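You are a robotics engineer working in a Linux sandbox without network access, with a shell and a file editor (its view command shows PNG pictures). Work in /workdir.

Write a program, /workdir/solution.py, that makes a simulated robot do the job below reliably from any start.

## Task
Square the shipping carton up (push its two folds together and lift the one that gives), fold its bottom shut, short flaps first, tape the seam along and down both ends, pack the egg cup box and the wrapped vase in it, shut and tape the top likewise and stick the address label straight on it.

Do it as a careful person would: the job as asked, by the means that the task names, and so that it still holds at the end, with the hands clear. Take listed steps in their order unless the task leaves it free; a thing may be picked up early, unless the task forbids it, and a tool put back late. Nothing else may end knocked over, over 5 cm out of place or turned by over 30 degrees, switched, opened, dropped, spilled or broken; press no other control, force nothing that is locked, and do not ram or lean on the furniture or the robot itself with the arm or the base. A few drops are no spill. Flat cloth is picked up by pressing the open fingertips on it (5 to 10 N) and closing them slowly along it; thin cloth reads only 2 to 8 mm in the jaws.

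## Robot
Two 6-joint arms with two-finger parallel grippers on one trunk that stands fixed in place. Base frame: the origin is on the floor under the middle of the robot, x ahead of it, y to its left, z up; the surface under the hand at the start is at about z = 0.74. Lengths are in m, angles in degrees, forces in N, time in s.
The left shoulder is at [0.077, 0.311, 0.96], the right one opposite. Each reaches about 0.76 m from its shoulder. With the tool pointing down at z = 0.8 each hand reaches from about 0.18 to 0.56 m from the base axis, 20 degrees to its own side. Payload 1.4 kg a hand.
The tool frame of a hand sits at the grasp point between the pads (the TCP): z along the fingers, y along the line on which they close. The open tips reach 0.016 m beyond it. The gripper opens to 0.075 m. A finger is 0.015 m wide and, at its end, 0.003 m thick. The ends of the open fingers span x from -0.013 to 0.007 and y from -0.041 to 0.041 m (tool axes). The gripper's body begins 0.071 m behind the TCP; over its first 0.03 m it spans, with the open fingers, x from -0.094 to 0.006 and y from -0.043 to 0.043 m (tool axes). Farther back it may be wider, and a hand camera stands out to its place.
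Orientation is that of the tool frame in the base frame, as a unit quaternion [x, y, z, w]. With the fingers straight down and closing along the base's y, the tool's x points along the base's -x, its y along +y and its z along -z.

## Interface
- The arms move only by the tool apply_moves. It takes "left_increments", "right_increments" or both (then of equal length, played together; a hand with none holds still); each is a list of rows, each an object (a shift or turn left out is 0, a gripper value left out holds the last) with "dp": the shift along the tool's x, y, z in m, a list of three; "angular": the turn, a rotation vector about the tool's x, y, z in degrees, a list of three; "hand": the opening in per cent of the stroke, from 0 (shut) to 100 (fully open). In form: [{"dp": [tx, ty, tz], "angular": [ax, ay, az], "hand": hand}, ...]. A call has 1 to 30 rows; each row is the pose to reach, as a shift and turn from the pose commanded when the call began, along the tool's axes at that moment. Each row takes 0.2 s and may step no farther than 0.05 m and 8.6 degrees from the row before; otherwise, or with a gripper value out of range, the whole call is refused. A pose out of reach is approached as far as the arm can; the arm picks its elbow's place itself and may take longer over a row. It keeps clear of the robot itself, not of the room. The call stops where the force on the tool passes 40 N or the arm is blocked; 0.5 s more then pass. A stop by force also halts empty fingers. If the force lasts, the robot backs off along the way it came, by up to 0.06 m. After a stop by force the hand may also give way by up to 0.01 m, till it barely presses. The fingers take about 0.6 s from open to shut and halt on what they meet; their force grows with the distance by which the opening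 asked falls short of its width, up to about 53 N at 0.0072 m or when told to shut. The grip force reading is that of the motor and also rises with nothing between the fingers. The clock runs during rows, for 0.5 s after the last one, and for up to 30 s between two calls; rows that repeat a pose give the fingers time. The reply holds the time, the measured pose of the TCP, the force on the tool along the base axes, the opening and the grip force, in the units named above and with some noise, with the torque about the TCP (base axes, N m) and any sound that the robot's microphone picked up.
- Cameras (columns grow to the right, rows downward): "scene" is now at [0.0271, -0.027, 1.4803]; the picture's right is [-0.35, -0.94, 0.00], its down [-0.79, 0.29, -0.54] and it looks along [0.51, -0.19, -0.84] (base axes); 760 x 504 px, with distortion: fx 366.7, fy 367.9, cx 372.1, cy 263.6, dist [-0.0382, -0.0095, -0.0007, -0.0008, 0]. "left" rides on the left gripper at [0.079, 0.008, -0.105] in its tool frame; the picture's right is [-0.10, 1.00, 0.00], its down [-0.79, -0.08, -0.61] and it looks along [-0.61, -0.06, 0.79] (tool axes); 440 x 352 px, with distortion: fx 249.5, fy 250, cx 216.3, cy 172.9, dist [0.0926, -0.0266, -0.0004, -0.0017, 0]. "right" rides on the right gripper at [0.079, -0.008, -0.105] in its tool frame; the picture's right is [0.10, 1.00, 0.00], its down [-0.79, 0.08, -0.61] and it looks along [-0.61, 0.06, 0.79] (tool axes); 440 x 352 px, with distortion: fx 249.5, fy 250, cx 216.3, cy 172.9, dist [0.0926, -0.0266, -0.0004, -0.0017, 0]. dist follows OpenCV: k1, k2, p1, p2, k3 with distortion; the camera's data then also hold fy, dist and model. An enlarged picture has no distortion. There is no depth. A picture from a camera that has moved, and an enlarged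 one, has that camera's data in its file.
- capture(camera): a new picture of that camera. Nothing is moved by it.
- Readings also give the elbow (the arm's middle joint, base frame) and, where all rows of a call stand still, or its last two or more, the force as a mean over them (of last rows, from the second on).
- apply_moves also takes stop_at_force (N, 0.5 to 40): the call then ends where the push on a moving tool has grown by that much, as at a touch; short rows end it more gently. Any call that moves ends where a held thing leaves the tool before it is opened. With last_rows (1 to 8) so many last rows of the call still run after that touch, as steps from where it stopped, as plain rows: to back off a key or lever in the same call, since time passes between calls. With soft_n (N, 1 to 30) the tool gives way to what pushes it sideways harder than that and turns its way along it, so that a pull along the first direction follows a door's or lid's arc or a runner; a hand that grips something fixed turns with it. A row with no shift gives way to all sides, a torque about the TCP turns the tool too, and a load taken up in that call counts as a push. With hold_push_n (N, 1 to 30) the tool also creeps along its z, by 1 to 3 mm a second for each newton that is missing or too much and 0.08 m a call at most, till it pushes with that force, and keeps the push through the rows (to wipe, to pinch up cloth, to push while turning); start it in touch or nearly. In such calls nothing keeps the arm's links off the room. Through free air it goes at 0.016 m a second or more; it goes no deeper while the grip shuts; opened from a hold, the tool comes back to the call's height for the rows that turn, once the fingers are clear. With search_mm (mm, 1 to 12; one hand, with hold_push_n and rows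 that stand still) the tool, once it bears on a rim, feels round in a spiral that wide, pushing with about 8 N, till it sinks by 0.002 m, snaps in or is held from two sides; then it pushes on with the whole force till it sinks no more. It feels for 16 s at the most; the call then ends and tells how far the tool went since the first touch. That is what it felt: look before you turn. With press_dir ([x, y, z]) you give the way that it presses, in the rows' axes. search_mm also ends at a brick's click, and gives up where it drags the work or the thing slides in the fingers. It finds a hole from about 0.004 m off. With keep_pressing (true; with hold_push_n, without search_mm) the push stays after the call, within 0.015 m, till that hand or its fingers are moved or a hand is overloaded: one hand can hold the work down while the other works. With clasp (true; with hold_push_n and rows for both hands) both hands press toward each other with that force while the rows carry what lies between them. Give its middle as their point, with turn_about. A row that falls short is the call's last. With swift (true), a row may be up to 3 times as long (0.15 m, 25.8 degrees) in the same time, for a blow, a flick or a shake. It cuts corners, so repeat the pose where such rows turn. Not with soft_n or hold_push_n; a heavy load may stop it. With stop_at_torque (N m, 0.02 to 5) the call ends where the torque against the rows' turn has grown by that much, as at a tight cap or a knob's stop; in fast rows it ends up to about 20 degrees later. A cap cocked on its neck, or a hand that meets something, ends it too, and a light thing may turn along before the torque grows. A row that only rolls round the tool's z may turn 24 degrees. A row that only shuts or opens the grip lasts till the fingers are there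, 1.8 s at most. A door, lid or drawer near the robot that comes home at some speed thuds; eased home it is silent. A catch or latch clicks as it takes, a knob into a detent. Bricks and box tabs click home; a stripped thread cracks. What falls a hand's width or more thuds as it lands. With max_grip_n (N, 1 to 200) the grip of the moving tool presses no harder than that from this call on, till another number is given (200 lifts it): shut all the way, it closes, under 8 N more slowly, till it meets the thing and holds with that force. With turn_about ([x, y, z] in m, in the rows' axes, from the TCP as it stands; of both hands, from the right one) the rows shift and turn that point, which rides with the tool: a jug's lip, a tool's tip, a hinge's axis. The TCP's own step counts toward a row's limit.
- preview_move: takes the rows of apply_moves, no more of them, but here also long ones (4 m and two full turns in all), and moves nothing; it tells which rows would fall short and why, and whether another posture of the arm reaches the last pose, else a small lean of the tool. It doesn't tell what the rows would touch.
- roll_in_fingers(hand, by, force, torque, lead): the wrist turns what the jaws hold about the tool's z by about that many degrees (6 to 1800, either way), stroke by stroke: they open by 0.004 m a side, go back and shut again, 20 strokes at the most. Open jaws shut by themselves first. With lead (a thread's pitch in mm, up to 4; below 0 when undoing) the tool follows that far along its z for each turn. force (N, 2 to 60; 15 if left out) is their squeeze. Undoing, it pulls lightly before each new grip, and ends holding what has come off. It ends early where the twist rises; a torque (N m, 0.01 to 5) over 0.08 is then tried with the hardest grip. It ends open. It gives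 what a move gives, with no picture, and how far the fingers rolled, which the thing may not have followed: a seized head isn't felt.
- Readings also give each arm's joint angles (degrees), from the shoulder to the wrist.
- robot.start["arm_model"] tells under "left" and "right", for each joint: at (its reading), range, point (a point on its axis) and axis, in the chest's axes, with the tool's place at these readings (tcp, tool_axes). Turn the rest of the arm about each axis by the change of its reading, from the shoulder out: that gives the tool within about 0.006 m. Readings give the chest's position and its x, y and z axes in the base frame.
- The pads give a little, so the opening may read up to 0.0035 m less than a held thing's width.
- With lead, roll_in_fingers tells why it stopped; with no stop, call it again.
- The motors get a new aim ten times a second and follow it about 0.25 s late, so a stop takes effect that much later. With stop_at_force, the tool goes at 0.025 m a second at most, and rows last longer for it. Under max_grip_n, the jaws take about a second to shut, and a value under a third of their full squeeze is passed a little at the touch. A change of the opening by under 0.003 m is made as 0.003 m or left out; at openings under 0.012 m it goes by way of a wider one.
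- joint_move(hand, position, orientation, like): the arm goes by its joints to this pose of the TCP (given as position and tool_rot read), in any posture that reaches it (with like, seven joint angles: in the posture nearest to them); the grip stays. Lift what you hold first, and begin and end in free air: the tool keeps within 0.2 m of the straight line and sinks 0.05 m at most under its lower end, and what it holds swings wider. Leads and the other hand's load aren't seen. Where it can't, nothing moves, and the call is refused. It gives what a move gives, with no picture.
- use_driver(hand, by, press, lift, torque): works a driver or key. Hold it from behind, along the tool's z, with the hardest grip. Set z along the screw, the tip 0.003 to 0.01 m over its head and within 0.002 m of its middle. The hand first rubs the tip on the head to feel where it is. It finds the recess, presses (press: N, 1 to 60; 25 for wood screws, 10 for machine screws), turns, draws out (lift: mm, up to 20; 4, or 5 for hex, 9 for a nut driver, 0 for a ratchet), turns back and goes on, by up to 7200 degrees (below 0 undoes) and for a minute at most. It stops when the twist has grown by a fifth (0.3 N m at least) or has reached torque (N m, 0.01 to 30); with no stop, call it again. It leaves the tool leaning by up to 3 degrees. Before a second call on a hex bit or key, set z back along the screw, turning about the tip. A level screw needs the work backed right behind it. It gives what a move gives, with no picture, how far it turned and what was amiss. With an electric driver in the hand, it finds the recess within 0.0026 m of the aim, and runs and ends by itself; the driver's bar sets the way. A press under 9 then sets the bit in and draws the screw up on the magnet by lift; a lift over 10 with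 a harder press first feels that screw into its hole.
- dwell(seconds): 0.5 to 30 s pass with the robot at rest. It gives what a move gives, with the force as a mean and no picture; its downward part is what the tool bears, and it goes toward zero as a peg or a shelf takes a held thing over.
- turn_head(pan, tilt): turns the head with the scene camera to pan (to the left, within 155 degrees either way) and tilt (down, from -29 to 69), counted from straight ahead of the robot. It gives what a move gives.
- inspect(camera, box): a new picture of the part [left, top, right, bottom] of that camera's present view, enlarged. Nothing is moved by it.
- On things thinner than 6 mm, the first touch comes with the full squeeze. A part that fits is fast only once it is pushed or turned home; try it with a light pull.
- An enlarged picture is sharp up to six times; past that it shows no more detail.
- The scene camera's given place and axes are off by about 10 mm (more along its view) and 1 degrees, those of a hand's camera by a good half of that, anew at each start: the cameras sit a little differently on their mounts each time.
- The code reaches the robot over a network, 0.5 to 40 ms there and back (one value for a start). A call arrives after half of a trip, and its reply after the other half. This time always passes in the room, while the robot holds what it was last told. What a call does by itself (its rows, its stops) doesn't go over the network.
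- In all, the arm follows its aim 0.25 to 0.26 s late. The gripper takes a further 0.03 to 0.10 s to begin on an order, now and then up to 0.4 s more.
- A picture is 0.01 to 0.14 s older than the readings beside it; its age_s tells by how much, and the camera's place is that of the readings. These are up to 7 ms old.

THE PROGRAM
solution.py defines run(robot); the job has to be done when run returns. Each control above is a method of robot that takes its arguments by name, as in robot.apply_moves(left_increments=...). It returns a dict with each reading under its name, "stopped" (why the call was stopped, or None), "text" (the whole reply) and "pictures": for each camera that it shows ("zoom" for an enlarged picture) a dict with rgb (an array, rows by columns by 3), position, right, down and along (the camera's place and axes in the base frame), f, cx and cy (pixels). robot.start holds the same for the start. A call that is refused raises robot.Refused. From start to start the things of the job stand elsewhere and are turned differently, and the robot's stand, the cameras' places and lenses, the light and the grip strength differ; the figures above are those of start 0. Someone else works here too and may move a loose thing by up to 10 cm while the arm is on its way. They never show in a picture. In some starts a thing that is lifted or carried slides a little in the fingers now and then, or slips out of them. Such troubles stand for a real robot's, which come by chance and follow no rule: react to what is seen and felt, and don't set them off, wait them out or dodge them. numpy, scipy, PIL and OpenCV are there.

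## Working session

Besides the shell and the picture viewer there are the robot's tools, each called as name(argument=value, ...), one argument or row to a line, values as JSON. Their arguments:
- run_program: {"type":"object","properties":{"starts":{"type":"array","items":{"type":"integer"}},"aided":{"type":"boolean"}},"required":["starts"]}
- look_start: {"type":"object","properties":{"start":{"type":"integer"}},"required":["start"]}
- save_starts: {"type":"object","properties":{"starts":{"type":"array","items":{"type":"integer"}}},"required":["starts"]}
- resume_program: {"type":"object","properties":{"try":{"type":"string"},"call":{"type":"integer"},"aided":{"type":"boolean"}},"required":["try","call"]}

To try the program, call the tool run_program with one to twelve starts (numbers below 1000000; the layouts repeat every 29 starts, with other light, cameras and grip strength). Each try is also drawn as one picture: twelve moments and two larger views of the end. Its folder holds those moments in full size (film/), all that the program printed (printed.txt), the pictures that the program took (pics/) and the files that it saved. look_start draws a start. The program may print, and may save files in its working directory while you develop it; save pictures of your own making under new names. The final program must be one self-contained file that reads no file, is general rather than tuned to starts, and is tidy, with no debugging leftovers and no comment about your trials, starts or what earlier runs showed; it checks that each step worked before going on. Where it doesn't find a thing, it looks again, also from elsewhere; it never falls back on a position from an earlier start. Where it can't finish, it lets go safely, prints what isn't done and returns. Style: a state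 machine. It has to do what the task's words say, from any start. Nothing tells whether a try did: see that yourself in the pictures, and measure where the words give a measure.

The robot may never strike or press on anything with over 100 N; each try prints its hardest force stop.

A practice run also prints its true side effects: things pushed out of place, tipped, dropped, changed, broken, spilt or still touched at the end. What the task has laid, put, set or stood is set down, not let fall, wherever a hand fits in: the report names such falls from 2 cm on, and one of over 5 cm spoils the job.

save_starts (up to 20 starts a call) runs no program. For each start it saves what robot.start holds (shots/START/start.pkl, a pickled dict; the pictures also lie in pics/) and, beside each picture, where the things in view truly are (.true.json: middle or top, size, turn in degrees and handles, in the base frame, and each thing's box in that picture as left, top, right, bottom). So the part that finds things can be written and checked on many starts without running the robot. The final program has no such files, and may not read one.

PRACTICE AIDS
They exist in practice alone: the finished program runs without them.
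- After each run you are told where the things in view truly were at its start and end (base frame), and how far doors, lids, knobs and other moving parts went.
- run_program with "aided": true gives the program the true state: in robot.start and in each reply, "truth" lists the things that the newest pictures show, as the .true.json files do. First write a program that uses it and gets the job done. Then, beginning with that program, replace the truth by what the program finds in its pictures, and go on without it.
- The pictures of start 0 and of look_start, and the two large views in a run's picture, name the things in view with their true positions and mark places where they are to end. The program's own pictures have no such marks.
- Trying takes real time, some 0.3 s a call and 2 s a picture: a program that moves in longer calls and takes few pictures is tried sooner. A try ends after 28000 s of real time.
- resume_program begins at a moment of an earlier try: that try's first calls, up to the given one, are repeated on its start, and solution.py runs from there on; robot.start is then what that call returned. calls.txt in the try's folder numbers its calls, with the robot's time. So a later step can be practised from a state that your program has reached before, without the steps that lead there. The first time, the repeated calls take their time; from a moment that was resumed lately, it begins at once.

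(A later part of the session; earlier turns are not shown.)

View /workdir/tmp/c.png

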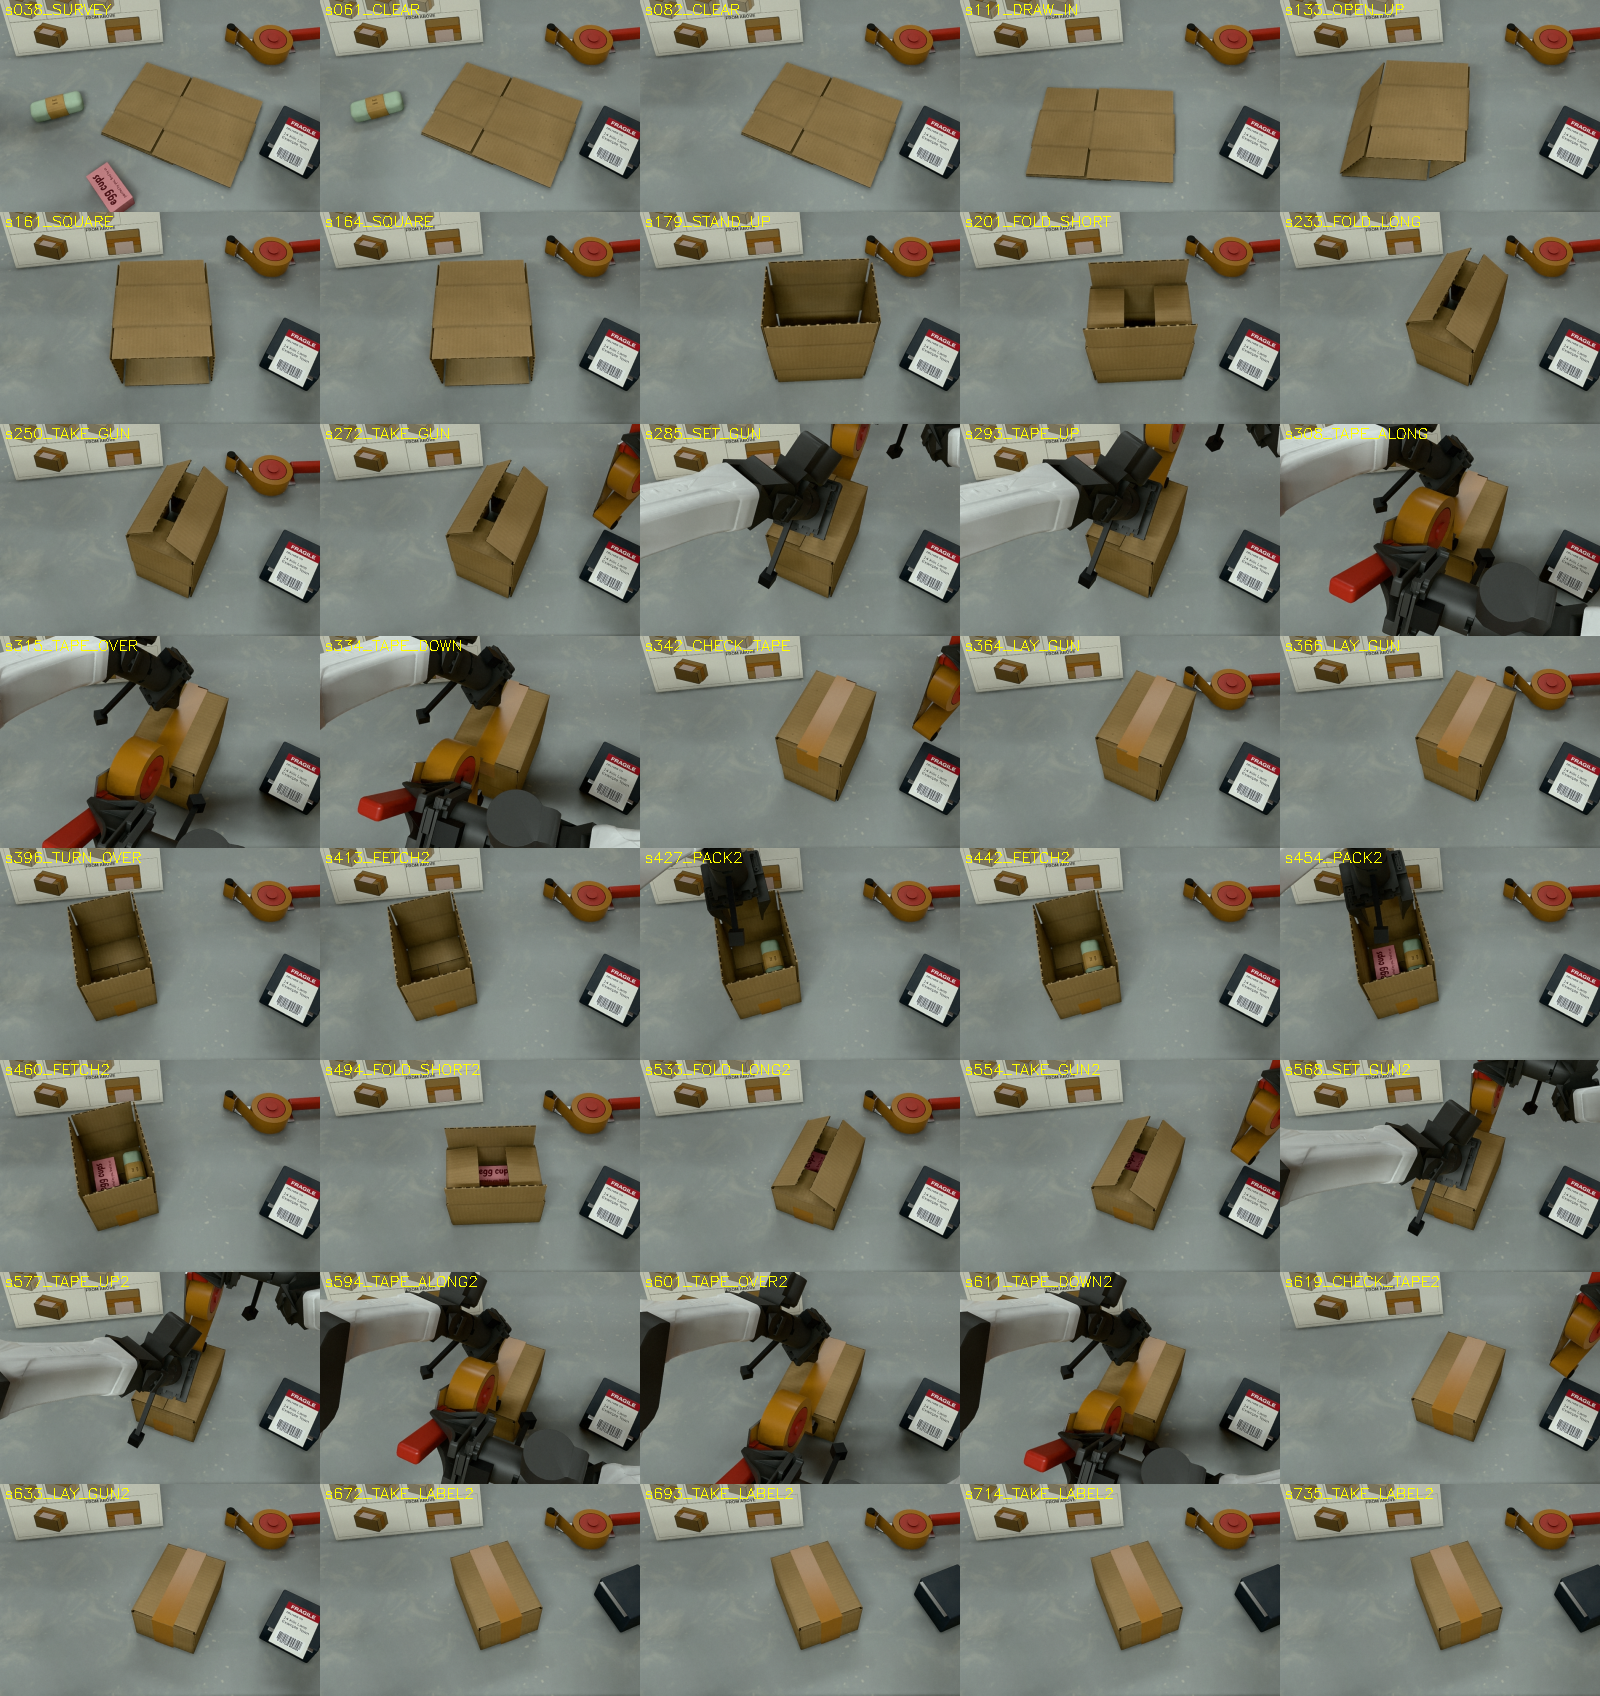

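```bash
cd /workdir; ls dev/src; wc -l dev/src/*.py; cat dev/cfg.json; cat dev/exp.py
```

```text
10_geometry.py
20_arm.py
30_rig.py
40_vision.py
45_things.py
48_eyes.py
50_wares.py
55_square.py
60_flaps.py
70_tape.py
80_label.py
90_job.py
   103 dev/src/10_geometry.py
   202 dev/src/20_arm.py
   229 dev/src/30_rig.py
   164 dev/src/40_vision.py
   149 dev/src/45_things.py
   321 dev/src/48_eyes.py
   182 dev/src/50_wares.py
   178 dev/src/55_square.py
   127 dev/src/60_flaps.py
   286 dev/src/70_tape.py
    93 dev/src/80_label.py
   356 dev/src/90_job.py
  2390 total
{"snap":{},"visits":4,"film":1,"away":1}
"dev driver: checkpoints, trace, snapshots"
import sys, time, glob, traceback, json
import prog
from prog import *
from harness import *
CFG=json.load(open('/workdir/dev/cfg.json'))
def short(T):
    o=[]; g=lambda n:T.get('shipping carton '+n)
    for n,t in sorted(T.items()):
        if 'now' in t and ('left wall' in n or 'flap' in n and abs(t['now'])>4): o.append(''.join(w[0] for w in n.split()[2:4])+'=%d'%t['now'])
    t=T.get('shipping carton')
    if t: o.append('front %s %d/%d'%(np.round(t['centre'],3).tolist(),t['yaw'],t['tilt']))
    return ' '.join(o)
def true_box(T):
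    l,r=(np.array(T[f'shipping carton {s} wall']['centre']) for s in('left','right')); return (l+r)/2,yaw_of(r-l)
class Loose(pickle.Unpickler):
    def find_class(self,m,n):
        if n=='State': return lambda v:State(v) if v in [s.value for s in State] else State[CFG.get('was',{}).get(v,'FETCH')]
        return super().find_class(m,n)
def run(robot):
    px=Proxy(robot); job=None; tr=open('trace.txt','w',buffering=1); T=px.truth
    if robot.start.get('time_s',0)>0:
        key=(robot.start['time_s'],list(robot.start['left_position']))
        for f in sorted(glob.glob('/workdir/runs/*/ck*.state'),key=lambda f:(round(abs(float(f[:-6].split('_')[-1])-key[0]),1),-int(f[14:17])))[:6]:
            try: k,n,t,j=Loose(open(f,'rb')).load()
            except Exception: continue
            print(f[14:],key[0],np.subtract(k[1],key[1]))
            if np.allclose(k[1],key[1],atol=3e-3) and abs(k[0]-key[0])<3: job=j; px.n=n; T.update(t); job.rig.robot=px; break
        assert job
    else: job=Job(px)
    rig,eyes=job.rig,job.eyes
    if isinstance(rig.sounds,str): rig.sounds=collections.Counter(); job.to_do=list(Step)
    fresh=Job(px)
    for o,f in ((job,fresh),(rig,fresh.rig),(eyes,fresh.eyes),*zip(rig.arms,fresh.rig.arms)):
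        for k,v in vars(f).items(): vars(o).setdefault(k,v)
    def snap(name,P=None,size=0.6):
        if P is None: P=np.array([0.43,0.04,0.85])
        if eyes.pan is None: return
        old=px.last; Eyes.look(eyes,P,size); cv2.imwrite(f's{px.n:03d}_{name}.png',px.last['pictures']['zoom']['rgb'][:,:,::-1])
    move=Rig.move
    def traced(self,*legs,**k):
        fr=[f for f in traceback.extract_stack()[:-1] if f.filename.endswith(('prog.py','<string>'))]; fr=[f for f in fr if f.filename=='<string>' or f.lineno>Path.row.__code__.co_firstlineno+20] or fr
        try: move(self,*legs,**k)
        finally:
            f=fr[-1]; s=f'{px.n} {f.name}:{f.lineno}'
            for a in rig.arms:
                gs=[leg[a] for leg in legs if a in leg]
                if gs:
                    at=gs[-1].at; s+=f" | {a.name[0]} {np.round(a.at(at),3).tolist()} d{np.round(-a.lag(at)*1000).astype(int).tolist()} r{angle_between(a.axes,a.wanted[1]):.0f} F{np.round(px.last.get(a.name+'_ft_force',0)).astype(int).tolist()} w{a.width*1000:.1f}"
            s=s.replace(', ',',')+(' ~'+px.last['heard'] if px.last.get('heard') else '')
            if f.name in CFG['snap']:
                c=CFG['snap'][f.name]; a=[a for a in rig.arms if any(a in leg for leg in legs)][-1]
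                snap(f'{f.name[:8]}{f.lineno}',a.position if c[0]=='hand' else np.array(c[0]),c[1]); s+=' :: '+short(T)+''.join(f" {n[:5]} {np.round(T[n]['centre'],3).tolist()} {T[n]['yaw']:.0f}/{T[n]['tilt']}" for n in c[2:] if n in T)
            print(s,file=tr)
    Rig.move=traced
    def watch(name,show):
        f=getattr(Eyes,name)
        def g(self,*a,**k):
            r=f(self,*a,**k)
            try: s=show(r) if r is not None else None
            except KeyError: s=''
            print(px.n,name,r is not None and hasattr(r,'point') and (np.round(r.point[:2],3).tolist(),round(r.yaw)),s,file=tr); return r
        setattr(Eyes,name,g)
    def err(n,p,yaw,per=360): t=T[n]; return f"err {((p-t['centre'])[:2]*1000).round().tolist()} {wrap(yaw-t['yaw'],per):.1f}"
    for n in('find_flat','find_tube'): watch(n,lambda r:f'angle {r.angle:.0f} '+err('shipping carton',r.at(0.1),r.yaw)+' '+short(T))
    for n in('find_item','item_under'): watch(n,lambda r:r.ware.name+' '+err(r.ware.name,r.point,r.yaw,180))
    watch('find_label',lambda r:err('address label',r.point,r.yaw-90)); watch('find_gun',lambda r:err('red tape gun',r.at(0.035,0.009),r.yaw+180))
    watch('find_box',lambda r:f'skew {r.skew:.0f} flaps {np.round(r.flaps).tolist()} '+(f"err {((r.point-true_box(T)[0])[:2]*1000).round().tolist()} {wrap(r.yaw-true_box(T)[1],180):.1f} "+short(T) if T else ''))
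    def true_held():
        t=T['red tape gun']; a=rig.right; h,c=(a.axes.T@(np.array(p)-a.position) for p in(t['handles'][0],t['centre'])); d=c-h
        sw=atan2(-d[2],d[0]); l=rot(Y,sw).T@h; return f"true out {l[0]+0.129:.3f} deep {h[2]+(l[0])*sin(sw):.3f} swing {sw:.0f}"
    watch('gun_in_hand',lambda r:str(np.round(r.values,3))+true_held())
    watch('measure_gun',lambda r:err('red tape gun',r.at(0.035,0.009),r.yaw+180))
    watch('measure_label',lambda r:err('address label',r.point,r.yaw-90))
    if CFG.get('script'):
        env=dict(globals(),**locals())
        try: exec(open('/workdir/dev/'+CFG['script']).read(),env)
        except Exception: print(''.join(traceback.format_exc().splitlines(True)[-7:]))
        return
    t0=time.time(); line=''
    try:
      while job.state is not State.DONE and job.tries()<CFG.get('visits',Job.VISITS)+(2 if job.state.name in('CLEAR','TAKE_GUN','SQUARE') else 0):
        name=job.state.name+('' if job.bottom_up else '2')
        if name==CFG.get('stop') and line: break
        if line or not px.n:
          if px.n:
            rig.wait(0.5); rig.robot=None
            pickle.dump(((px.last['time_s'],list(px.last['left_position'])),px.n,T,job),open(f"ck{px.n:03d}_{name}_{px.last['time_s']:.1f}.state",'wb')); rig.robot=px
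        print('==',name,px.n,file=tr); line+=f' {name}@{px.n}'
        if name=='TURN_OVER' or name=='FETCH2' and not job.tries(): print(px.n,'mouth',name,eyes.mouth_shade(eyes.find_box(job.box)),file=tr)
        job.step()
        if CFG.get('film'): snap(name,None,0.7)
    finally:
        print(line,'->',job.state.name,px.n,f'{time.time()-t0:.0f}s',short(T))
        if job.state is State.DONE:
            snap('end',job.box.at(up=0.08),0.35)
            try:
                c,y=true_box(T); l=T['address label']; print('label',((np.array(l['centre'])-c)@rot(Z,y)*1000).round(),round(wrap(l['yaw']+90-y,180)),[s.name for s in job.to_do])
            except KeyError as e: print('no truth',e)
        if CFG.get("away",0): px.turn_head(pan=150,tilt=-20); px.capture(camera='scene')
```

```bash
cd /workdir; cat dev/src/00* 2>/dev/null; cat dev/src/10_geometry.py dev/src/20_arm.py dev/src/30_rig.py
```

```text
"""Square up, tape, pack and label a shipping carton with two arms.

The file holds, in this order: geometry, a model of the soft arms, the layer that moves them,
vision (shapes fitted to colour outlines), the handling skills and the state machine of the job.
Lengths are in metres, angles in degrees, forces in newtons, all in the robot's base frame.
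"""
import collections
import contextlib
import enum
import itertools
import re

import cv2
import numpy as np
from scipy.optimize import least_squares, minimize
from scipy.spatial.transform import Rotation

X, Y, Z = np.eye(3)
TABLE = 0.74


class Trouble(Exception):
    """A step did not go as planned."""


class GunMoved(Trouble):
    """The tape gun is no longer where it was seen, though the robot has not touched it."""


# ------------------------------------------------------------------------------------ geometry

def sin(angle):
    return np.sin(np.radians(angle))


def cos(angle):
    return np.cos(np.radians(angle))


def atan2(y, x):
    return np.degrees(np.arctan2(y, x))


def wrap(angle, period=360):
    return (angle + period / 2) % period - period / 2


def norm(vector):
    return float(np.linalg.norm(vector))


def unit(vector):
    return np.asarray(vector, float) / norm(vector)


def heading(yaw):
    """The level unit vector at this yaw."""
    return np.array([cos(yaw), sin(yaw), 0.0])


def yaw_of(vector):
    return atan2(vector[1], vector[0])


def at_height(point, z):
    return np.array([point[0], point[1], z])


def rot(axis, angle):
    x, y, z = unit(axis)
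    cross = np.array([[0, -z, y], [z, 0, -x], [-y, x, 0]])
    return np.eye(3) + sin(angle) * cross + (1 - cos(angle)) * cross @ cross


def rotvec(matrix):
    return Rotation.from_matrix(matrix).as_rotvec(degrees=True)


def turned(vector):
    return Rotation.from_rotvec(vector, degrees=True).as_matrix()


def angle_between(first, second):
    return norm(rotvec(first @ second.T))


def frame(z, x=None, y=None):
    """Axes with this z, and with x or y as near as can be to the one given."""
    z = unit(z)
    if x is None:
        x = np.cross(y, z)
    x = unit(x - z * (z @ x))
    return np.column_stack([x, np.cross(z, x), z])


FORWARD = frame(X, x=-Z)


def aim(yaw, pitch, roll=0):
    """Tool axes pointing along yaw and down by pitch; without roll the jaws are level."""
    return rot(Z, yaw) @ rot(Y, pitch) @ rot(X, roll) @ FORWARD


# ---------------------------------------------------------------------------------------- arms

TCP = np.zeros(3)
TIP = np.array([0, 0, 0.016])
OPEN = 0.075


class Arm:
    """Kinematics and give of one arm, and what it was last told.

    Joints: base yaw, shoulder, elbow, wrist pitch, wrist yaw, roll.  They are springs with
    friction, so the pose sent leads the pose wanted by the deflection that the wanted push, the
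    load and the friction need, plus a bias learnt from the readings.
    """

    UPPER, FORE, FORE_OFFSET, WRIST, TOOL, TOOL_OFFSET, SHOULDER = (
        0.264, 0.245, 0.06, 0.074, 0.1664, 0.044, 0.02)
    STIFFNESS = np.radians([80, 80, 80, 10, 10, 10.0])
    FRICTION = np.array([0.2, 1.0, 0.7, 0.8, 0.75, 0.75])

    def __init__(self, name):
        self.name = name
        self.side = 1 if name == "left" else -1
        self.base = self.read_base = np.array([0.06, 0.3 * self.side, 0.96])
        self.offsets = np.zeros(6)
        inward, outward = 100, 140
        self.low = np.array([-(inward if self.side > 0 else outward), -88, 21, -88, -88, -118.0])
        self.high = np.array([outward if self.side > 0 else inward, 118, 175, 88, 88, 118.0])
        self.adrift = False
        self.carry()

    def carry(self, weight=0.0, at=TCP, rests=None):
        """Note the weight that the hand carries, and where it rests with it."""
        self.weight, self.weight_at = weight, at
        self.rests = rests or Goal([0.33, 0.36 * self.side, 1.0], aim(-10 * self.side, 55))

    def read(self, reply):
        self.posture = j = reply[f"{self.name}_joint angles"]
        side = self.side
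        self.reading = (np.array(reply[f"{self.name}_position"]),
                        np.array([-side * j[0], j[1], j[3], j[4], side * (j[5] - 90), -side * j[6]]))
        self.joints = self.reading[1] + self.offsets
        self.position, self.axes = self.true_pose(self.reading)
        self.width = reply[f"{self.name}_width"]

    def read_pose(self, q):
        """The tool's pose as the robot reckons it from these joint readings."""
        position, axes = self.pose_at(q)
        return position - self.base + self.read_base, axes

    def true_pose(self, reading):
        position, q = reading
        true_position, axes = self.pose_at(q + self.offsets)
        return position + true_position - self.read_pose(q)[0], axes

    def calibrate(self, offsets, error):
        """Set how far the joints are off their readings, and the TCP when it points down."""
        q = np.array([-8 * self.side, 30, 85, 65, 0, 0])
        self.offsets = offsets
        self.base = self.read_base + error + self.pose_at(q)[0] - self.pose_at(q + offsets)[0]

    def stay(self):
        """Want the pose that the tool has, and no push."""
        self.wanted = self.pose_at(self.joints)
        self.wrench, self.drag, self.bias = np.zeros((3, 6))
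        self.joints_before, self.leaves_from, self.short_move = self.joints, None, False

    def increments(self, rows):
        """Rows of joint angles and openings in the form that the robot takes."""
        position, axes = self.read_pose(self.sent)
        steps = []
        for q, width in rows:
            pose = self.read_pose(q)
            steps.append({"dp": (axes.T @ (pose[0] - position)).tolist(),
                          "angular": rotvec(axes.T @ pose[1]).tolist()})
            if width is not None:
                steps[-1]["hand"] = float(np.clip(100 * width / OPEN, 0, 100))
        return steps

    def relax(self):
        """Forget the bias that was learnt in touch with something."""
        self.bias = np.zeros(6)

    def at(self, point):
        """Where a point of the tool is."""
        return self.position + self.axes @ point

    def aimed(self, point=TCP):
        """Where a point of the tool is wanted."""
        return self.wanted[0] + self.wanted[1] @ point

    def lag(self, point=TCP):
        return self.aimed(point) - self.at(point)

    def chain(self, q):
        """The tool's pose, a point on each joint's axis, and these axes."""
        axes = rot(Z, q[0])
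        across, shoulder = axes[:, 1], self.base + self.SHOULDER * axes[:, 0]
        axes = axes @ rot(Y, q[1])
        elbow = shoulder + self.UPPER * axes[:, 2]
        axes = axes @ rot(Y, q[2] - 90)
        wrist = elbow + axes @ [self.FORE, 0, self.FORE_OFFSET]
        axes = axes @ rot(Y, q[3])
        hand, up = wrist + self.WRIST * axes[:, 0], axes[:, 2]
        axes = axes @ rot(Z, q[4]) @ rot(X, q[5])
        pose = hand + axes @ [self.TOOL, 0, -self.TOOL_OFFSET], axes @ FORWARD
        return (pose, np.array([self.base, shoulder, elbow, wrist, hand, hand]),
                np.array([Z, across, across, across, up, axes[:, 0]]))

    def pose_at(self, q):
        return self.chain(q)[0]

    def solve(self, position, axes):
        """The joint angles of a tool pose, or None beyond the arm's length."""
        hand = position - self.TOOL * axes[:, 2] - self.TOOL_OFFSET * axes[:, 0] - self.base
        base_yaw = yaw_of(hand)
        _, y, z = (rot(Z, -base_yaw) @ axes).T
        wrist_yaw = atan2(z[1], np.hypot(z[0], z[2]))
        pitch = wrap(atan2(-z[2], z[0]) - 60) + 60
        y = rot(Z, -wrist_yaw) @ rot(Y, -pitch) @ y
        out = norm(hand[:2]) - self.SHOULDER - self.WRIST * cos(pitch)
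        up = hand[2] + self.WRIST * sin(pitch)
        fore = np.hypot(self.FORE, self.FORE_OFFSET)
        bend = (out ** 2 + up ** 2 - self.UPPER ** 2 - fore ** 2) / (2 * self.UPPER * fore)
        if abs(bend) > 1:
            return None
        bend = np.degrees(np.arccos(bend))
        shoulder = atan2(out, up) - atan2(fore * sin(bend), self.UPPER + fore * cos(bend))
        elbow = bend + atan2(self.FORE_OFFSET, self.FORE)
        return np.array([base_yaw, shoulder, elbow, pitch + 90 - shoulder - elbow, wrist_yaw,
                         atan2(y[2], y[1])])

    def joints_for(self, position, axes):
        q = self.solve(position, axes)
        if q is None:
            raise Trouble(f"the {self.name} hand cannot reach {np.round(position, 2)}")
        return q

    def room(self, point, axes, at=TCP):
        """How far the joints are from their limits and the trunk with this tool point there."""
        q = self.solve(point - axes @ at, axes)
        if q is None:
            return -90
        q = q - self.offsets
        return min((q - self.low).min(), (self.high - q).min(), q[2] - 26,
                   max(69 + self.side * q[0], 35 - q[1]))

    def first_in_reach(self, goals, room=5):
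        for goal in goals:
            if self.room(goal.point, goal.axes, goal.at) >= room:
                return goal
        raise Trouble(f"the {self.name} hand cannot reach {np.round(goal.point, 2)}")

    def torques(self, q, wrench):
        (position, _), points, axes = self.chain(q)
        return np.cross(axes, position - points) @ wrench[:3] + axes @ wrench[3:]

    def deflection(self, q, wrench):
        """How far the joints give under the load and under this push of the tool."""
        lift = self.weight * Z
        load = np.r_[lift, np.cross(self.pose_at(q)[1] @ self.weight_at, lift)]
        return self.torques(q, wrench + load) / self.STIFFNESS

    def learn(self, bearing=False, gain=0.8):
        """Split what the joints trail into friction and bias.

        While the tool is bearing on something, nothing is learnt along its push.
        """
        q = self.joints
        lag = self.sent + self.offsets - q - self.deflection(q, self.wrench)
        step = q - self.joints_before
        if not self.short_move:
            step = np.where(np.abs(self.drag) > 0.99, self.drag, 0)
        moving = gain * (lag - self.FRICTION * np.sign(step) - self.bias)
        stuck = np.clip(self.bias, lag - self.FRICTION, lag + self.FRICTION) - self.bias
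        change = np.where(np.abs(step) > 0.3, moving, stuck)
        if bearing and self.wrench.any():
            torques = self.torques(q, self.wrench)
            give = torques / self.STIFFNESS
            along = give * (torques @ change) / (torques @ give)
            change, lag = change - along, lag - along
        self.bias = self.bias + change
        self.drag = np.clip((lag - self.bias) / self.FRICTION, -1, 1)
        self.joints_before, self.leaves_from, self.short_move = q, q, True

    def links(self):
        """The light-coloured links as (end, end, radius)."""
        _, (_, shoulder, elbow, wrist, hand, _), _ = self.chain(self.joints)
        return [(shoulder, elbow, 0.07), (elbow, wrist, 0.075), (wrist, hand, 0.05)]


class Goal:
    """Where a point of the tool goes, the tool's axes and opening there, and its push.

    Whatever is None stays as it is.
    """

    def __init__(self, point=None, axes=None, width=None, push=(0, 0, 0), at=TCP):
        self.point, self.axes, self.width, self.at = point, axes, width, np.asarray(at, float)
        self.push = None if push is None else np.asarray(push, float)


# -------------------------------------------------------------------------------------- motion

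class Rig:
    """Moves both arms along legs; a leg is a dict that gives some arms a Goal each."""

    ROW_TIME, ROWS, ROW_SHIFT, ROW_TURN, ROW_FORCE = 0.2, 30, 0.046, 8, 4
    ASTRAY = 0.075

    def __init__(self, robot):
        self.robot = robot
        self.left, self.right = self.arms = Arm("left"), Arm("right")
        self.sounds = collections.Counter()
        for arm in self.arms:
            arm.read(robot.start)
            arm.sent = arm.reading[1]
            arm.stay()

    def call(self, name, **arguments):
        try:
            reply = getattr(self.robot, name)(**arguments)
        except self.robot.Refused as refusal:
            raise Trouble(f"{name} was refused: {refusal}") from refusal
        if "left_position" in reply:
            for arm in self.arms:
                arm.read(reply)
        for line in re.findall(r"heard:(.*)", reply.get("text", "")):
            self.sounds.update(re.findall(r"\w+", line))
        return reply

    def heard(self, sound):
        """How often this sound came since the last time of asking."""
        return self.sounds.pop(sound, 0)

    def wait(self, seconds):
        self.call("dwell", seconds=seconds)

    def move(self, *legs, speed=0.15, turn=35, by_joints=False, **options):
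        """Play the legs one after the other, in straight lines or by the joints."""
        arms = [arm for arm in self.arms if any(arm in leg for leg in legs)]
        rows = {arm: [] for arm in arms}
        plan = {arm: (arm.wanted, arm.wrench) for arm in arms}
        for leg in legs:
            paths = {arm: Path(arm, *plan[arm], leg.get(arm, Goal(push=None)), by_joints)
                     for arm in arms}
            count = max(path.rows_needed(speed, turn) for path in paths.values())
            for arm, path in paths.items():
                rows[arm] += [path.row(i / count) for i in range(1, count + 1)]
                plan[arm] = path.end, path.wrenches[1]
        commands = {arm: self._lead(arm, rows[arm]) for arm in arms}
        for arm in arms:
            arm.wanted, arm.wrench = plan[arm]
        self._send(self._spread(commands), options)
        for arm in arms:
            if norm(arm.lag()) > self.ASTRAY:
                raise Trouble(f"the {arm.name} hand is held off its way")

    @staticmethod
    def _lead(arm, rows):
        """The joint angles to send so that the soft joints come to those wanted."""
        last = arm.joints_for(*arm.wanted) if arm.leaves_from is None else arm.leaves_from
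        arm.leaves_from, commands = None, []
        for q, wrench, width in rows:
            arm.drag, last = np.clip(arm.drag + (q - last) / 0.4, -1, 1), q
            led = q + arm.deflection(q, wrench) + arm.FRICTION * arm.drag + arm.bias
            commands.append((np.clip(led - arm.offsets, arm.low + 1, arm.high - 1), width))
        return commands

    def _spread(self, commands):
        """The commands with more rows put in where a step is too long."""
        last = {arm: arm.sent for arm in commands}
        spread = {arm: [] for arm in commands}
        for row in zip(*commands.values()):
            parts = 1
            for arm, (q, _) in zip(commands, row):
                start, end = arm.pose_at(last[arm]), arm.pose_at(q)
                parts = max(parts, int(np.ceil(max(norm(end[0] - start[0]) / self.ROW_SHIFT,
                                                   angle_between(start[1], end[1]) / self.ROW_TURN))))
            for arm, (q, width) in zip(commands, row):
                spread[arm] += [(part, width) for part in np.linspace(last[arm], q, parts + 1)[1:]]
                last[arm] = q
        return spread

    def _send(self, commands, options):
        """Send the commands, so many rows a call.

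        Empty fingers that were astride something also count as having lost it; they go on.
        """
        while any(commands.values()):
            increments = {f"{arm.name}_increments": arm.increments(rows[:self.ROWS])
                          for arm, rows in commands.items()}
            for arm, rows in commands.items():
                arm.joints_before, arm.short_move = arm.joints, len(rows) <= 6
                arm.sent = rows[:self.ROWS][-1][0]
            reply = self.call("apply_moves", **increments, **options)
            stopped = reply["stopped"]
            if not stopped:
                for arm, rows in commands.items():
                    self._check_reached(arm, len(rows[:self.ROWS]), reply["text"])
                commands = {arm: rows[self.ROWS:] for arm, rows in commands.items()}
                continue
            for arm in self.arms:
                arm.sent, arm.adrift = arm.reading[1], True
            lost = re.search(r"row (\d+).*held thing left", stopped)
            if not lost or any(arm.weight for arm in commands):
                for arm in self.arms:
                    arm.stay()
                raise Trouble(f"the move was stopped: {stopped}")
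            commands = self._spread({arm: rows[int(lost[1]) - 1:] for arm, rows in commands.items()})

    def _check_reached(self, arm, last_row, text):
        short = re.search(rf"{arm.name} hand out of reach[^:]*:([^(]*)(.*)", text)
        if short and (str(last_row) in re.findall(r"\d+", short[1]) or "other arm" in short[2]):
            arm.sent, arm.adrift = arm.reading[1], True
            self.anchor(arm)
            raise Trouble(f"the {arm.name} arm is in the robot's own way")

    def go(self, arm, *goal, speed=0.15, turn=35, **more):
        """Move one arm in a straight line."""
        self.move({arm: Goal(*goal, **more)}, speed=speed, turn=turn)

    def fly(self, *legs):
        """Move briskly through free air, by the joints."""
        self.move(*legs, speed=0.22, turn=40, by_joints=True)

    def jaws(self, arm, width, force=200):
        self.move({arm: Goal(width=width, push=None)}, max_grip_n=force)

    def settle(self, *arms, within=0.003):
        """Take up what the arms are still off their goals."""
        for _ in range(3):
            off = [arm for arm in arms
                   if norm(arm.lag()) > within or angle_between(arm.wanted[1], arm.axes) > 1.5]
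            if not off:
                return
            for arm in off:
                arm.learn()
            self.move({arm: Goal(push=None) for arm in off})

    def track(self, *legs, tries=1, within=0.005, bearing=False, **pace):
        """Play the legs one call each, learning from each call what the joints trail."""
        for leg in legs:
            for _ in range(tries):
                for arm in leg:
                    arm.learn(bearing)
                self.move(leg, **pace)
                if all(norm(arm.lag(goal.at)) < within for arm, goal in leg.items()):
                    break

    def relax(self):
        for arm in self.arms:
            arm.relax()

    def rest(self, *arms):
        """Bring these hands (or both) up beside the work."""
        self.relax()
        self.fly({arm: arm.rests for arm in arms or self.arms})
        for arm in arms or self.arms:
            arm.adrift |= norm(arm.lag()) > 0.025
            self.anchor(arm)

    def anchor(self, arm):
        """After a stop, what the arm was last told is known only roughly: tell it anew."""
        if arm.adrift:
            position, axes = arm.read_pose(arm.sent)
            position = position + arm.reading[0] - arm.read_pose(arm.reading[1])[0]
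            self.call("joint_move", hand=arm.name, position=position.tolist(), like=list(arm.posture),
                      orientation=Rotation.from_matrix(axes).as_quat().tolist())
            arm.adrift = False

    def aside(self, *arms):
        """Swing these hands (or both) out of the head's view."""
        self.fly({arm: Goal([0.21, 0.56 * arm.side, 1.0], aim(60 * arm.side, 55))
                  for arm in arms or self.arms})

    def ease(self):
        """Stop pushing where the hands are, and note what is no longer between the fingers."""
        for arm in self.arms:
            arm.stay()
            if arm.width < 0.012:
                arm.carry()
        self.move({arm: Goal() for arm in self.arms})

    def withdraw(self):
        """Let go of what is not being carried, back the hands off and rest them."""
        for arm in self.arms:
            if not arm.weight and arm.width > 0.0008:
                self.jaws(arm, min(arm.width + 0.015, OPEN))
        for back, up in ((0.02, 0.02), (0.02, 0.07), (0.01, 0.08)):
            for arm in self.arms:
                point = arm.aimed() - back * (not arm.weight) * arm.wanted[1][:, 2] + up * Z
                if point[2] < 1.1 and arm.room(point, arm.wanted[1]) > 0:
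                    self.go(arm, point, speed=0.08)
        self.rest()


class Path:
    """One arm's part of a leg."""

    def __init__(self, arm, start, wrench, goal, by_joints):
        self.arm, self.start, self.goal, self.by_joints = arm, start, goal, by_joints
        axes = start[1] if goal.axes is None else goal.axes
        begin = start[0] + start[1] @ goal.at
        self.points = begin, begin if goal.point is None else np.asarray(goal.point, float)
        self.end = self.points[1] - axes @ goal.at, axes
        self.joints = arm.joints_for(*start), arm.joints_for(*self.end)
        self.turn = rotvec(axes @ start[1].T)
        self.wrenches = wrench, (wrench if goal.push is None
                                 else np.r_[goal.push, np.cross(axes @ goal.at, goal.push)])

    def rows_needed(self, speed, turn):
        shift = max(norm(self.end[0] - self.start[0]), norm(self.points[1] - self.points[0]))
        angle = max(norm(self.turn), self.by_joints * np.abs(self.joints[1] - self.joints[0]).max())
        force = np.abs(self.wrenches[1] - self.wrenches[0])[:3].max()
        rows = max(shift / speed / Rig.ROW_TIME, angle / turn / Rig.ROW_TIME, force / Rig.ROW_FORCE)
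        return max(1, int(np.ceil(rows - 1e-6)))

    def row(self, part):
        """Joint angles, wrench and opening this far along."""
        def between(ends):
            return ends[0] + (ends[1] - ends[0]) * part

        if self.by_joints:
            q = between(self.joints)
        else:
            axes = turned(self.turn * part) @ self.start[1]
            q = self.arm.joints_for(between(self.points) - axes @ self.goal.at, axes)
        return q, between(self.wrenches), self.goal.width
```

```bash
cd /workdir; cat dev/src/40_vision.py dev/src/45_things.py
```

```text
# -------------------------------------------------------------------------------------- vision

Colour = collections.namedtuple("Colour", "hue hue_range saturation value")
BROWN = Colour(34, 13, 0.25, 0.1)
PINK = Colour(352, 14, 0.2, 0.5)
MINT = Colour(112, 42, 0.055, 0.6)
RED = Colour(0, 16, 0.4, 0.3)

Fit = collections.namedtuple("Fit", "values fill spill")
Blob = collections.namedtuple("Blob", "centre yaw length width")


def ramp(values):
    return np.clip(values, -1, 1).astype(np.float32)


def disc(radius):
    return cv2.getStructuringElement(cv2.MORPH_ELLIPSE, (2 * int(radius) + 1,) * 2)


def table_grey(rgb):
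    """The colour of the bare table in a picture that mostly shows it."""
    pixels = cv2.blur(rgb, (5, 5)).reshape(-1, 3).astype(float)
    high, low = pixels.max(1), pixels.min(1)
    return np.median(pixels[(high - low < 0.2 * high) & (high > 75) & (high < 215)], axis=0)


class Picture:
    """An undistorted picture with the place of its camera, in colours relative to the table's."""

    def __init__(self, shot, grey, arm=None):
        self.shape, self.arm, self.reading = shot["rgb"].shape[:2], arm, arm and arm.reading
        self.lens = np.array([[shot["f"], 0, shot["cx"]], [0, shot["f"], shot["cy"]], [0, 0, 1]])
        self.given = shot["position"], np.column_stack([shot[name] for name in ("right", "down", "along")])
        self.place(np.zeros(6))
        smooth = cv2.GaussianBlur((shot["rgb"] / grey).astype(np.float32), (0, 0), 0.9)
        self.hue, self.saturation, self.value = cv2.split(cv2.cvtColor(smooth, cv2.COLOR_RGB2HSV))
        self.hidden = np.zeros(self.shape, bool)
        if arm:
            self.hidden = cv2.dilate(((self.black() > 0) & (self.value < 0.45)).astype(np.uint8), disc(2)) > 0

    def place(self, mount):
        """Correct the camera's given pose by its arm's errors and by a shift and turn on its mount."""
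        position, axes = self.given
        if self.arm:
            true_position, true_axes = self.arm.true_pose(self.reading)
            turn = true_axes @ self.arm.read_pose(self.reading[1])[1].T
            position, axes = true_position + turn @ (position - self.reading[0]), turn @ axes
        self.position = position + axes @ mount[:3]
        self.matrix = self.lens @ (axes @ turned(mount[3:])).T

    def project(self, points):
        pixels = (np.asarray(points) - self.position) @ self.matrix.T
        return pixels[..., :2] / np.maximum(pixels[..., 2:], 0.02)

    def on_plane(self, pixels, z):
        rays = np.insert(np.asarray(pixels, float), 2, 1, axis=-1) @ np.linalg.inv(self.matrix).T
        return self.position + rays * (z - self.position[2]) / np.minimum(rays[..., 2:], -1e-3)

    def scale(self, point):
        """Pixels per metre at this point."""
        return self.lens[0, 0] / max((point - self.position) @ self.matrix[2], 0.02)

    def sample(self, image, points):
        pixels = self.project(points).astype(np.float32).reshape(1, -1, 2)
        values = cv2.remap(image, pixels, None, cv2.INTER_LINEAR)
        return values.reshape(np.shape(points)[:-1])

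    def outline(self, parts):
        """The mask of a shape made of convex parts, each given by its corners."""
        mask = np.zeros(self.shape, np.uint8)
        for part in parts:
            corners = np.clip(self.project(part) * 16, -2e5, 2e5).round().astype(np.int32)
            cv2.fillConvexPoly(mask, cv2.convexHull(corners), 1, shift=4)
        return mask

    def hide(self, links):
        """Mark what these rods (end, end, radius) stand before."""
        mask = np.zeros(self.shape, np.uint8)
        for start, end, radius in links:
            for point in np.linspace(start, end, 12):
                if (point - self.position) @ self.matrix[2] > 0.1:
                    cv2.circle(mask, self.project(point).astype(int), int(radius * self.scale(point)), 1, -1)
        self.hidden |= mask > 0

    def borrow(self, matrix, mask):
        """A mask from another picture taken at the same place, as it lies in this one."""
        mapping = self.matrix @ np.linalg.inv(matrix)
        return cv2.warpPerspective(mask.astype(np.uint8), mapping, self.shape[::-1]) > 0

    def coloured(self, colour):
        """From 1 where the colour surely is to -1 where it surely is not; 0 where unseen."""
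        off = np.abs(wrap(self.hue - colour.hue))
        score = ramp(np.minimum.reduce([3 - 3 * off / colour.hue_range,
                                        2 * self.saturation / colour.saturation - 2,
                                        5 * self.value / colour.value - 5]))
        score[self.black() > 0] = -0.3
        score[self.hidden] = 0
        return score

    def black(self):
        return ramp(np.minimum((0.62 - self.value) / 0.1, (0.12 - self.saturation * self.value) / 0.04))

    def white(self):
        score = ramp(np.minimum((self.value - 1.24) / 0.1, (0.2 - self.saturation) / 0.08))
        score[self.hidden] = 0
        return score

    def blobs(self, mask, z):
        """The patches of a mask as rectangles on the level z."""
        outlines, _ = cv2.findContours(mask.astype(np.uint8), cv2.RETR_EXTERNAL, cv2.CHAIN_APPROX_NONE)
        for outline in (outline for outline in outlines if len(outline) > 20):
            points = self.on_plane(outline[:, 0], z)[:, :2].astype(np.float32)
            centre, sides, yaw = cv2.minAreaRect(points)
            yield Blob(at_height(centre, z), yaw + 90 * (sides[1] > sides[0]), max(sides), min(sides))

    def fit(self, score, shape, start, spread, prior=20):
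        """The values for which shape(*values) best covers the score map.

        A value that is one spread from its start costs as much as `prior` square millimetres
        of mismatch.  Also tells how well the shape is filled and how much colour lies round it.
        """
        start, spread = np.asarray(start, float), np.asarray(spread, float)
        scale = self.scale(np.vstack(shape(*start)).mean(0)) / 1000

        def cost(steps):
            covered = self.outline(shape(*(start + steps * spread)))
            return prior * steps @ steps - np.vdot(score, covered.astype(np.float32)) / scale ** 2

        steps = np.zeros(len(start))
        for size in (1.0, -0.4, 0.15):
            simplex = steps + size * np.vstack([np.zeros(len(start)), np.eye(len(start))])
            steps = minimize(cost, steps, method="Nelder-Mead", options={
                "initial_simplex": simplex, "xatol": 0.02, "fatol": 3, "maxfev": 70 * len(start)}).x
        values = start + steps * spread
        inside = self.outline(shape(*values))
        around = cv2.dilate(inside, disc(12 * scale + 2)) > cv2.dilate(inside, disc(3 * scale + 1))
        seen = score != 0
        return Fit(values, *((score[part] > 0).sum() / max((seen & part).sum(), 0.3 * part.sum(), 1)
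                             for part in (inside > 0, around)))


def finger_offset(picture, arm):
    """By how many pixels the shut fingertips lie off their read place, or None if not seen."""
    def wedge(margin):
        return [[arm.at([x, y, z]) for z, xs, half in ((0.016 + margin, (-0.0035, 0.003), 0.003),
                                                       (-0.006, (-0.019, 0.004), 0.008))
                 for x in (xs[0] - margin, xs[1] + margin) for y in (-half - margin, half + margin)]]

    finger, surround = picture.outline(wedge(0)), picture.outline(wedge(0.005))
    behind = picture.outline([[arm.at([x, y, z]) for x in (-0.03, 0.012) for y in (-0.015, 0.015)
                               for z in (-0.006, -0.02)]])
    rim = surround * (1 - finger) * (1 - behind)
    left, top, width, height = cv2.boundingRect(surround)
    if not rim.any():
        return None
    pattern = (finger / finger.sum() - rim / rim.sum())[top:top + height, left:left + width]
    match = cv2.matchTemplate(picture.black(), pattern.astype(np.float32), cv2.TM_CCORR)
    near = cv2.circle(np.zeros(match.shape, np.uint8), (left, top),
                      int((0.02 if picture.arm else 0.05) * picture.scale(arm.at(TIP))), 1, -1)
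    _, best, _, place = cv2.minMaxLoc(match, near)
    return np.subtract(place, (left, top)) if best > 1.3 else None


# ------------------------------------------------------------------------ the things of the job

LONG, SHORT, HEIGHT, FLAP, CARD = 0.2, 0.14, 0.106, 0.07, 0.0037


def cuboid(centre, axes, size, chamfer=0.0):
    signs = np.array(list(itertools.product((-1, 1), repeat=3)))
    halves = np.asarray(size) / 2 - chamfer * (1 - np.eye(3))
    return centre + np.vstack([signs * half for half in halves]) @ axes.T


class Placed:
    """Something on the table: a point of it, its yaw and its level axes ex and ey."""

    def __init__(self, x, y, yaw):
        self.point, self.yaw = np.array([x, y, TABLE]), yaw
        self.ex, self.ey = heading(yaw), heading(yaw + 90)

    def at(self, along=0.0, across=0.0, up=0.0):
        return self.point + along * self.ex + across * self.ey + up * Z

    def toward(self, other, part):
        """The place this part of the way to another one."""
        point = self.point + part * (other.point - self.point)
        return Placed(*point[:2], self.yaw + part * wrap(other.yaw - self.yaw))

    def near(self, other, shift, turn):
        return norm(other.point - self.point) < shift and abs(wrap(other.yaw - self.yaw)) < turn


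class Tube(Placed):
    """The carton lying on its front wall, flat or opened by `angle`.

    Its point is the middle of the fold that stays on the table; ex runs over the front wall to
    the other fold and the bottom flaps lie toward -ey.
    """

    def __init__(self, x, y, yaw, angle=2):
        super().__init__(x, y, yaw)
        self.angle = angle
        self.centre = self.at((LONG + SHORT * cos(angle)) / 2)

    def shape(self):
        side = cos(self.angle) * self.ex + sin(self.angle) * Z
        fold, walls, flaps = self.at(up=CARD), [], []
        for way, length in ((self.ex, LONG), (side, SHORT), (-self.ex, LONG), (-side, SHORT)):
            outer = fold + CARD * np.cross(self.ey, way)
            for part, more, half in ((walls, 0.002, HEIGHT / 2), (flaps, -0.002, HEIGHT / 2 + FLAP)):
                part += [outer + along * way + across * self.ey
                         for along in (-more, length + more) for across in (-half, half)]
            fold = fold + length * way
        return [walls, flaps]


class Box(Placed):
    """The standing carton, with its long walls along ex and its front wall toward -ey.

    `high` is the height of the upper hinges.  The upper flaps (short at -ex and +ex, long at -ey
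    and +ey) are folded in by `flaps`, and the short walls are out of square by `skew`.
    """

    ON_FLAPS, ON_BOTTOM = 0.179, 0.110

    def __init__(self, x, y, yaw, high, skew=0.0, flaps=(0, 0, 0, 0)):
        super().__init__(x, y, yaw)
        self.high, self.skew, self.flaps = high, skew, tuple(flaps)

    def changed(self, place=None, flaps=None):
        place = place or self
        return Box(*place.point[:2], place.yaw, self.high, self.skew, flaps or self.flaps)

    def shape(self):
        along, across = (LONG / 2 + 0.002) * self.ex, (SHORT / 2 + 0.002) * heading(self.yaw + 90 + self.skew)
        parts = [[self.at(up=up) + a * along + b * across
                  for up in (0, self.high) for a in (-1, 1) for b in (-1, 1)]]
        hinges = ((-along, across), (along, across), (-across, along), (across, along))
        for (out, half), angle in zip(hinges, self.flaps):
            way = cos(angle) * Z - sin(angle) * unit(out)
            parts.append([self.at(up=self.high) + out + end * 0.97 * half + r * way
                          for end in (-1, 1) for r in (0, FLAP)])
        return parts


Ware = collections.namedtuple("Ware", "name colour size chamfer")
EGG_BOX = Ware("egg cup box", PINK, (0.1, 0.054, 0.046), 0.0)
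VASE = Ware("wrapped vase", MINT, (0.125, 0.046, 0.044), 0.007)


class Item(Placed):
    """One of the wares, lying with its length along ex."""

    def __init__(self, ware, x, y, yaw, floor=0.0):
        super().__init__(x, y, yaw)
        self.ware, self.centre = ware, self.at(up=floor + ware.size[2] / 2)

    def shape(self):
        return [cuboid(self.centre, rot(Z, self.yaw), self.ware.size, self.ware.chamfer)]


class Label(Placed):
    """The address label, its red band toward ex; it bends in three strips."""

    LENGTH, WIDTH, STRIP, ON_FEEDER = 0.114, 0.076, 0.038, 0.075

    def __init__(self, x, y, yaw, high=ON_FEEDER):
        super().__init__(x, y, yaw)
        self.centre = self.at(up=high)

    def shape(self):
        return [cuboid(self.centre, rot(Z, self.yaw), (self.LENGTH, self.WIDTH, 0))]

    def feeder_corners(self):
        return cuboid(self.at(0.026), rot(Z, self.yaw), (0.118, 0.12, 0))


class Gun(Placed):
    """The tape gun lying on its side; its point is under the roll and its handle runs along ex."""

    RADIUS, MIDDLE, TOP = 0.055, 0.029, 0.054
    ROLLER = np.array([-0.106, 0.061, 0])
    HUB = np.array([0.038 * heading(a) + 0.025 * Z for a in range(0, 360, 20)])
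    HANDLE = cuboid(np.array([0.129, 0.026, 0]), np.eye(3), (0.118, 0.02, 0.032), 0.002)

    @classmethod
    def red_parts(cls, origin, axes):
        return [origin + part @ axes.T for part in (cls.HUB, cls.HANDLE)]

    def __init__(self, x, y, yaw):
        super().__init__(x, y, yaw)
        self.centre = self.at(0.035, 0.009)

    def shape(self):
        return self.red_parts(self.at(up=self.MIDDLE), rot(Z, self.yaw))


class HeldGun:
    """The tape gun in the tool's axes: how far out its roll is, how deep it sits, how it has swung."""

    OUT = 0.095

    def __init__(self, out=OUT, deep=0.0, swing=0.0):
        self.values, self.swing = (out, deep, swing), rot(Y, swing)
        self.origin, self.axes = deep * Z + self.swing @ (out, -0.024, 0), self.swing @ np.diag([-1, 1, -1])
        self.roller = self.origin + self.axes @ Gun.ROLLER

    def shape(self, arm):
        return Gun.red_parts(arm.at(self.origin), arm.axes @ self.axes)
```

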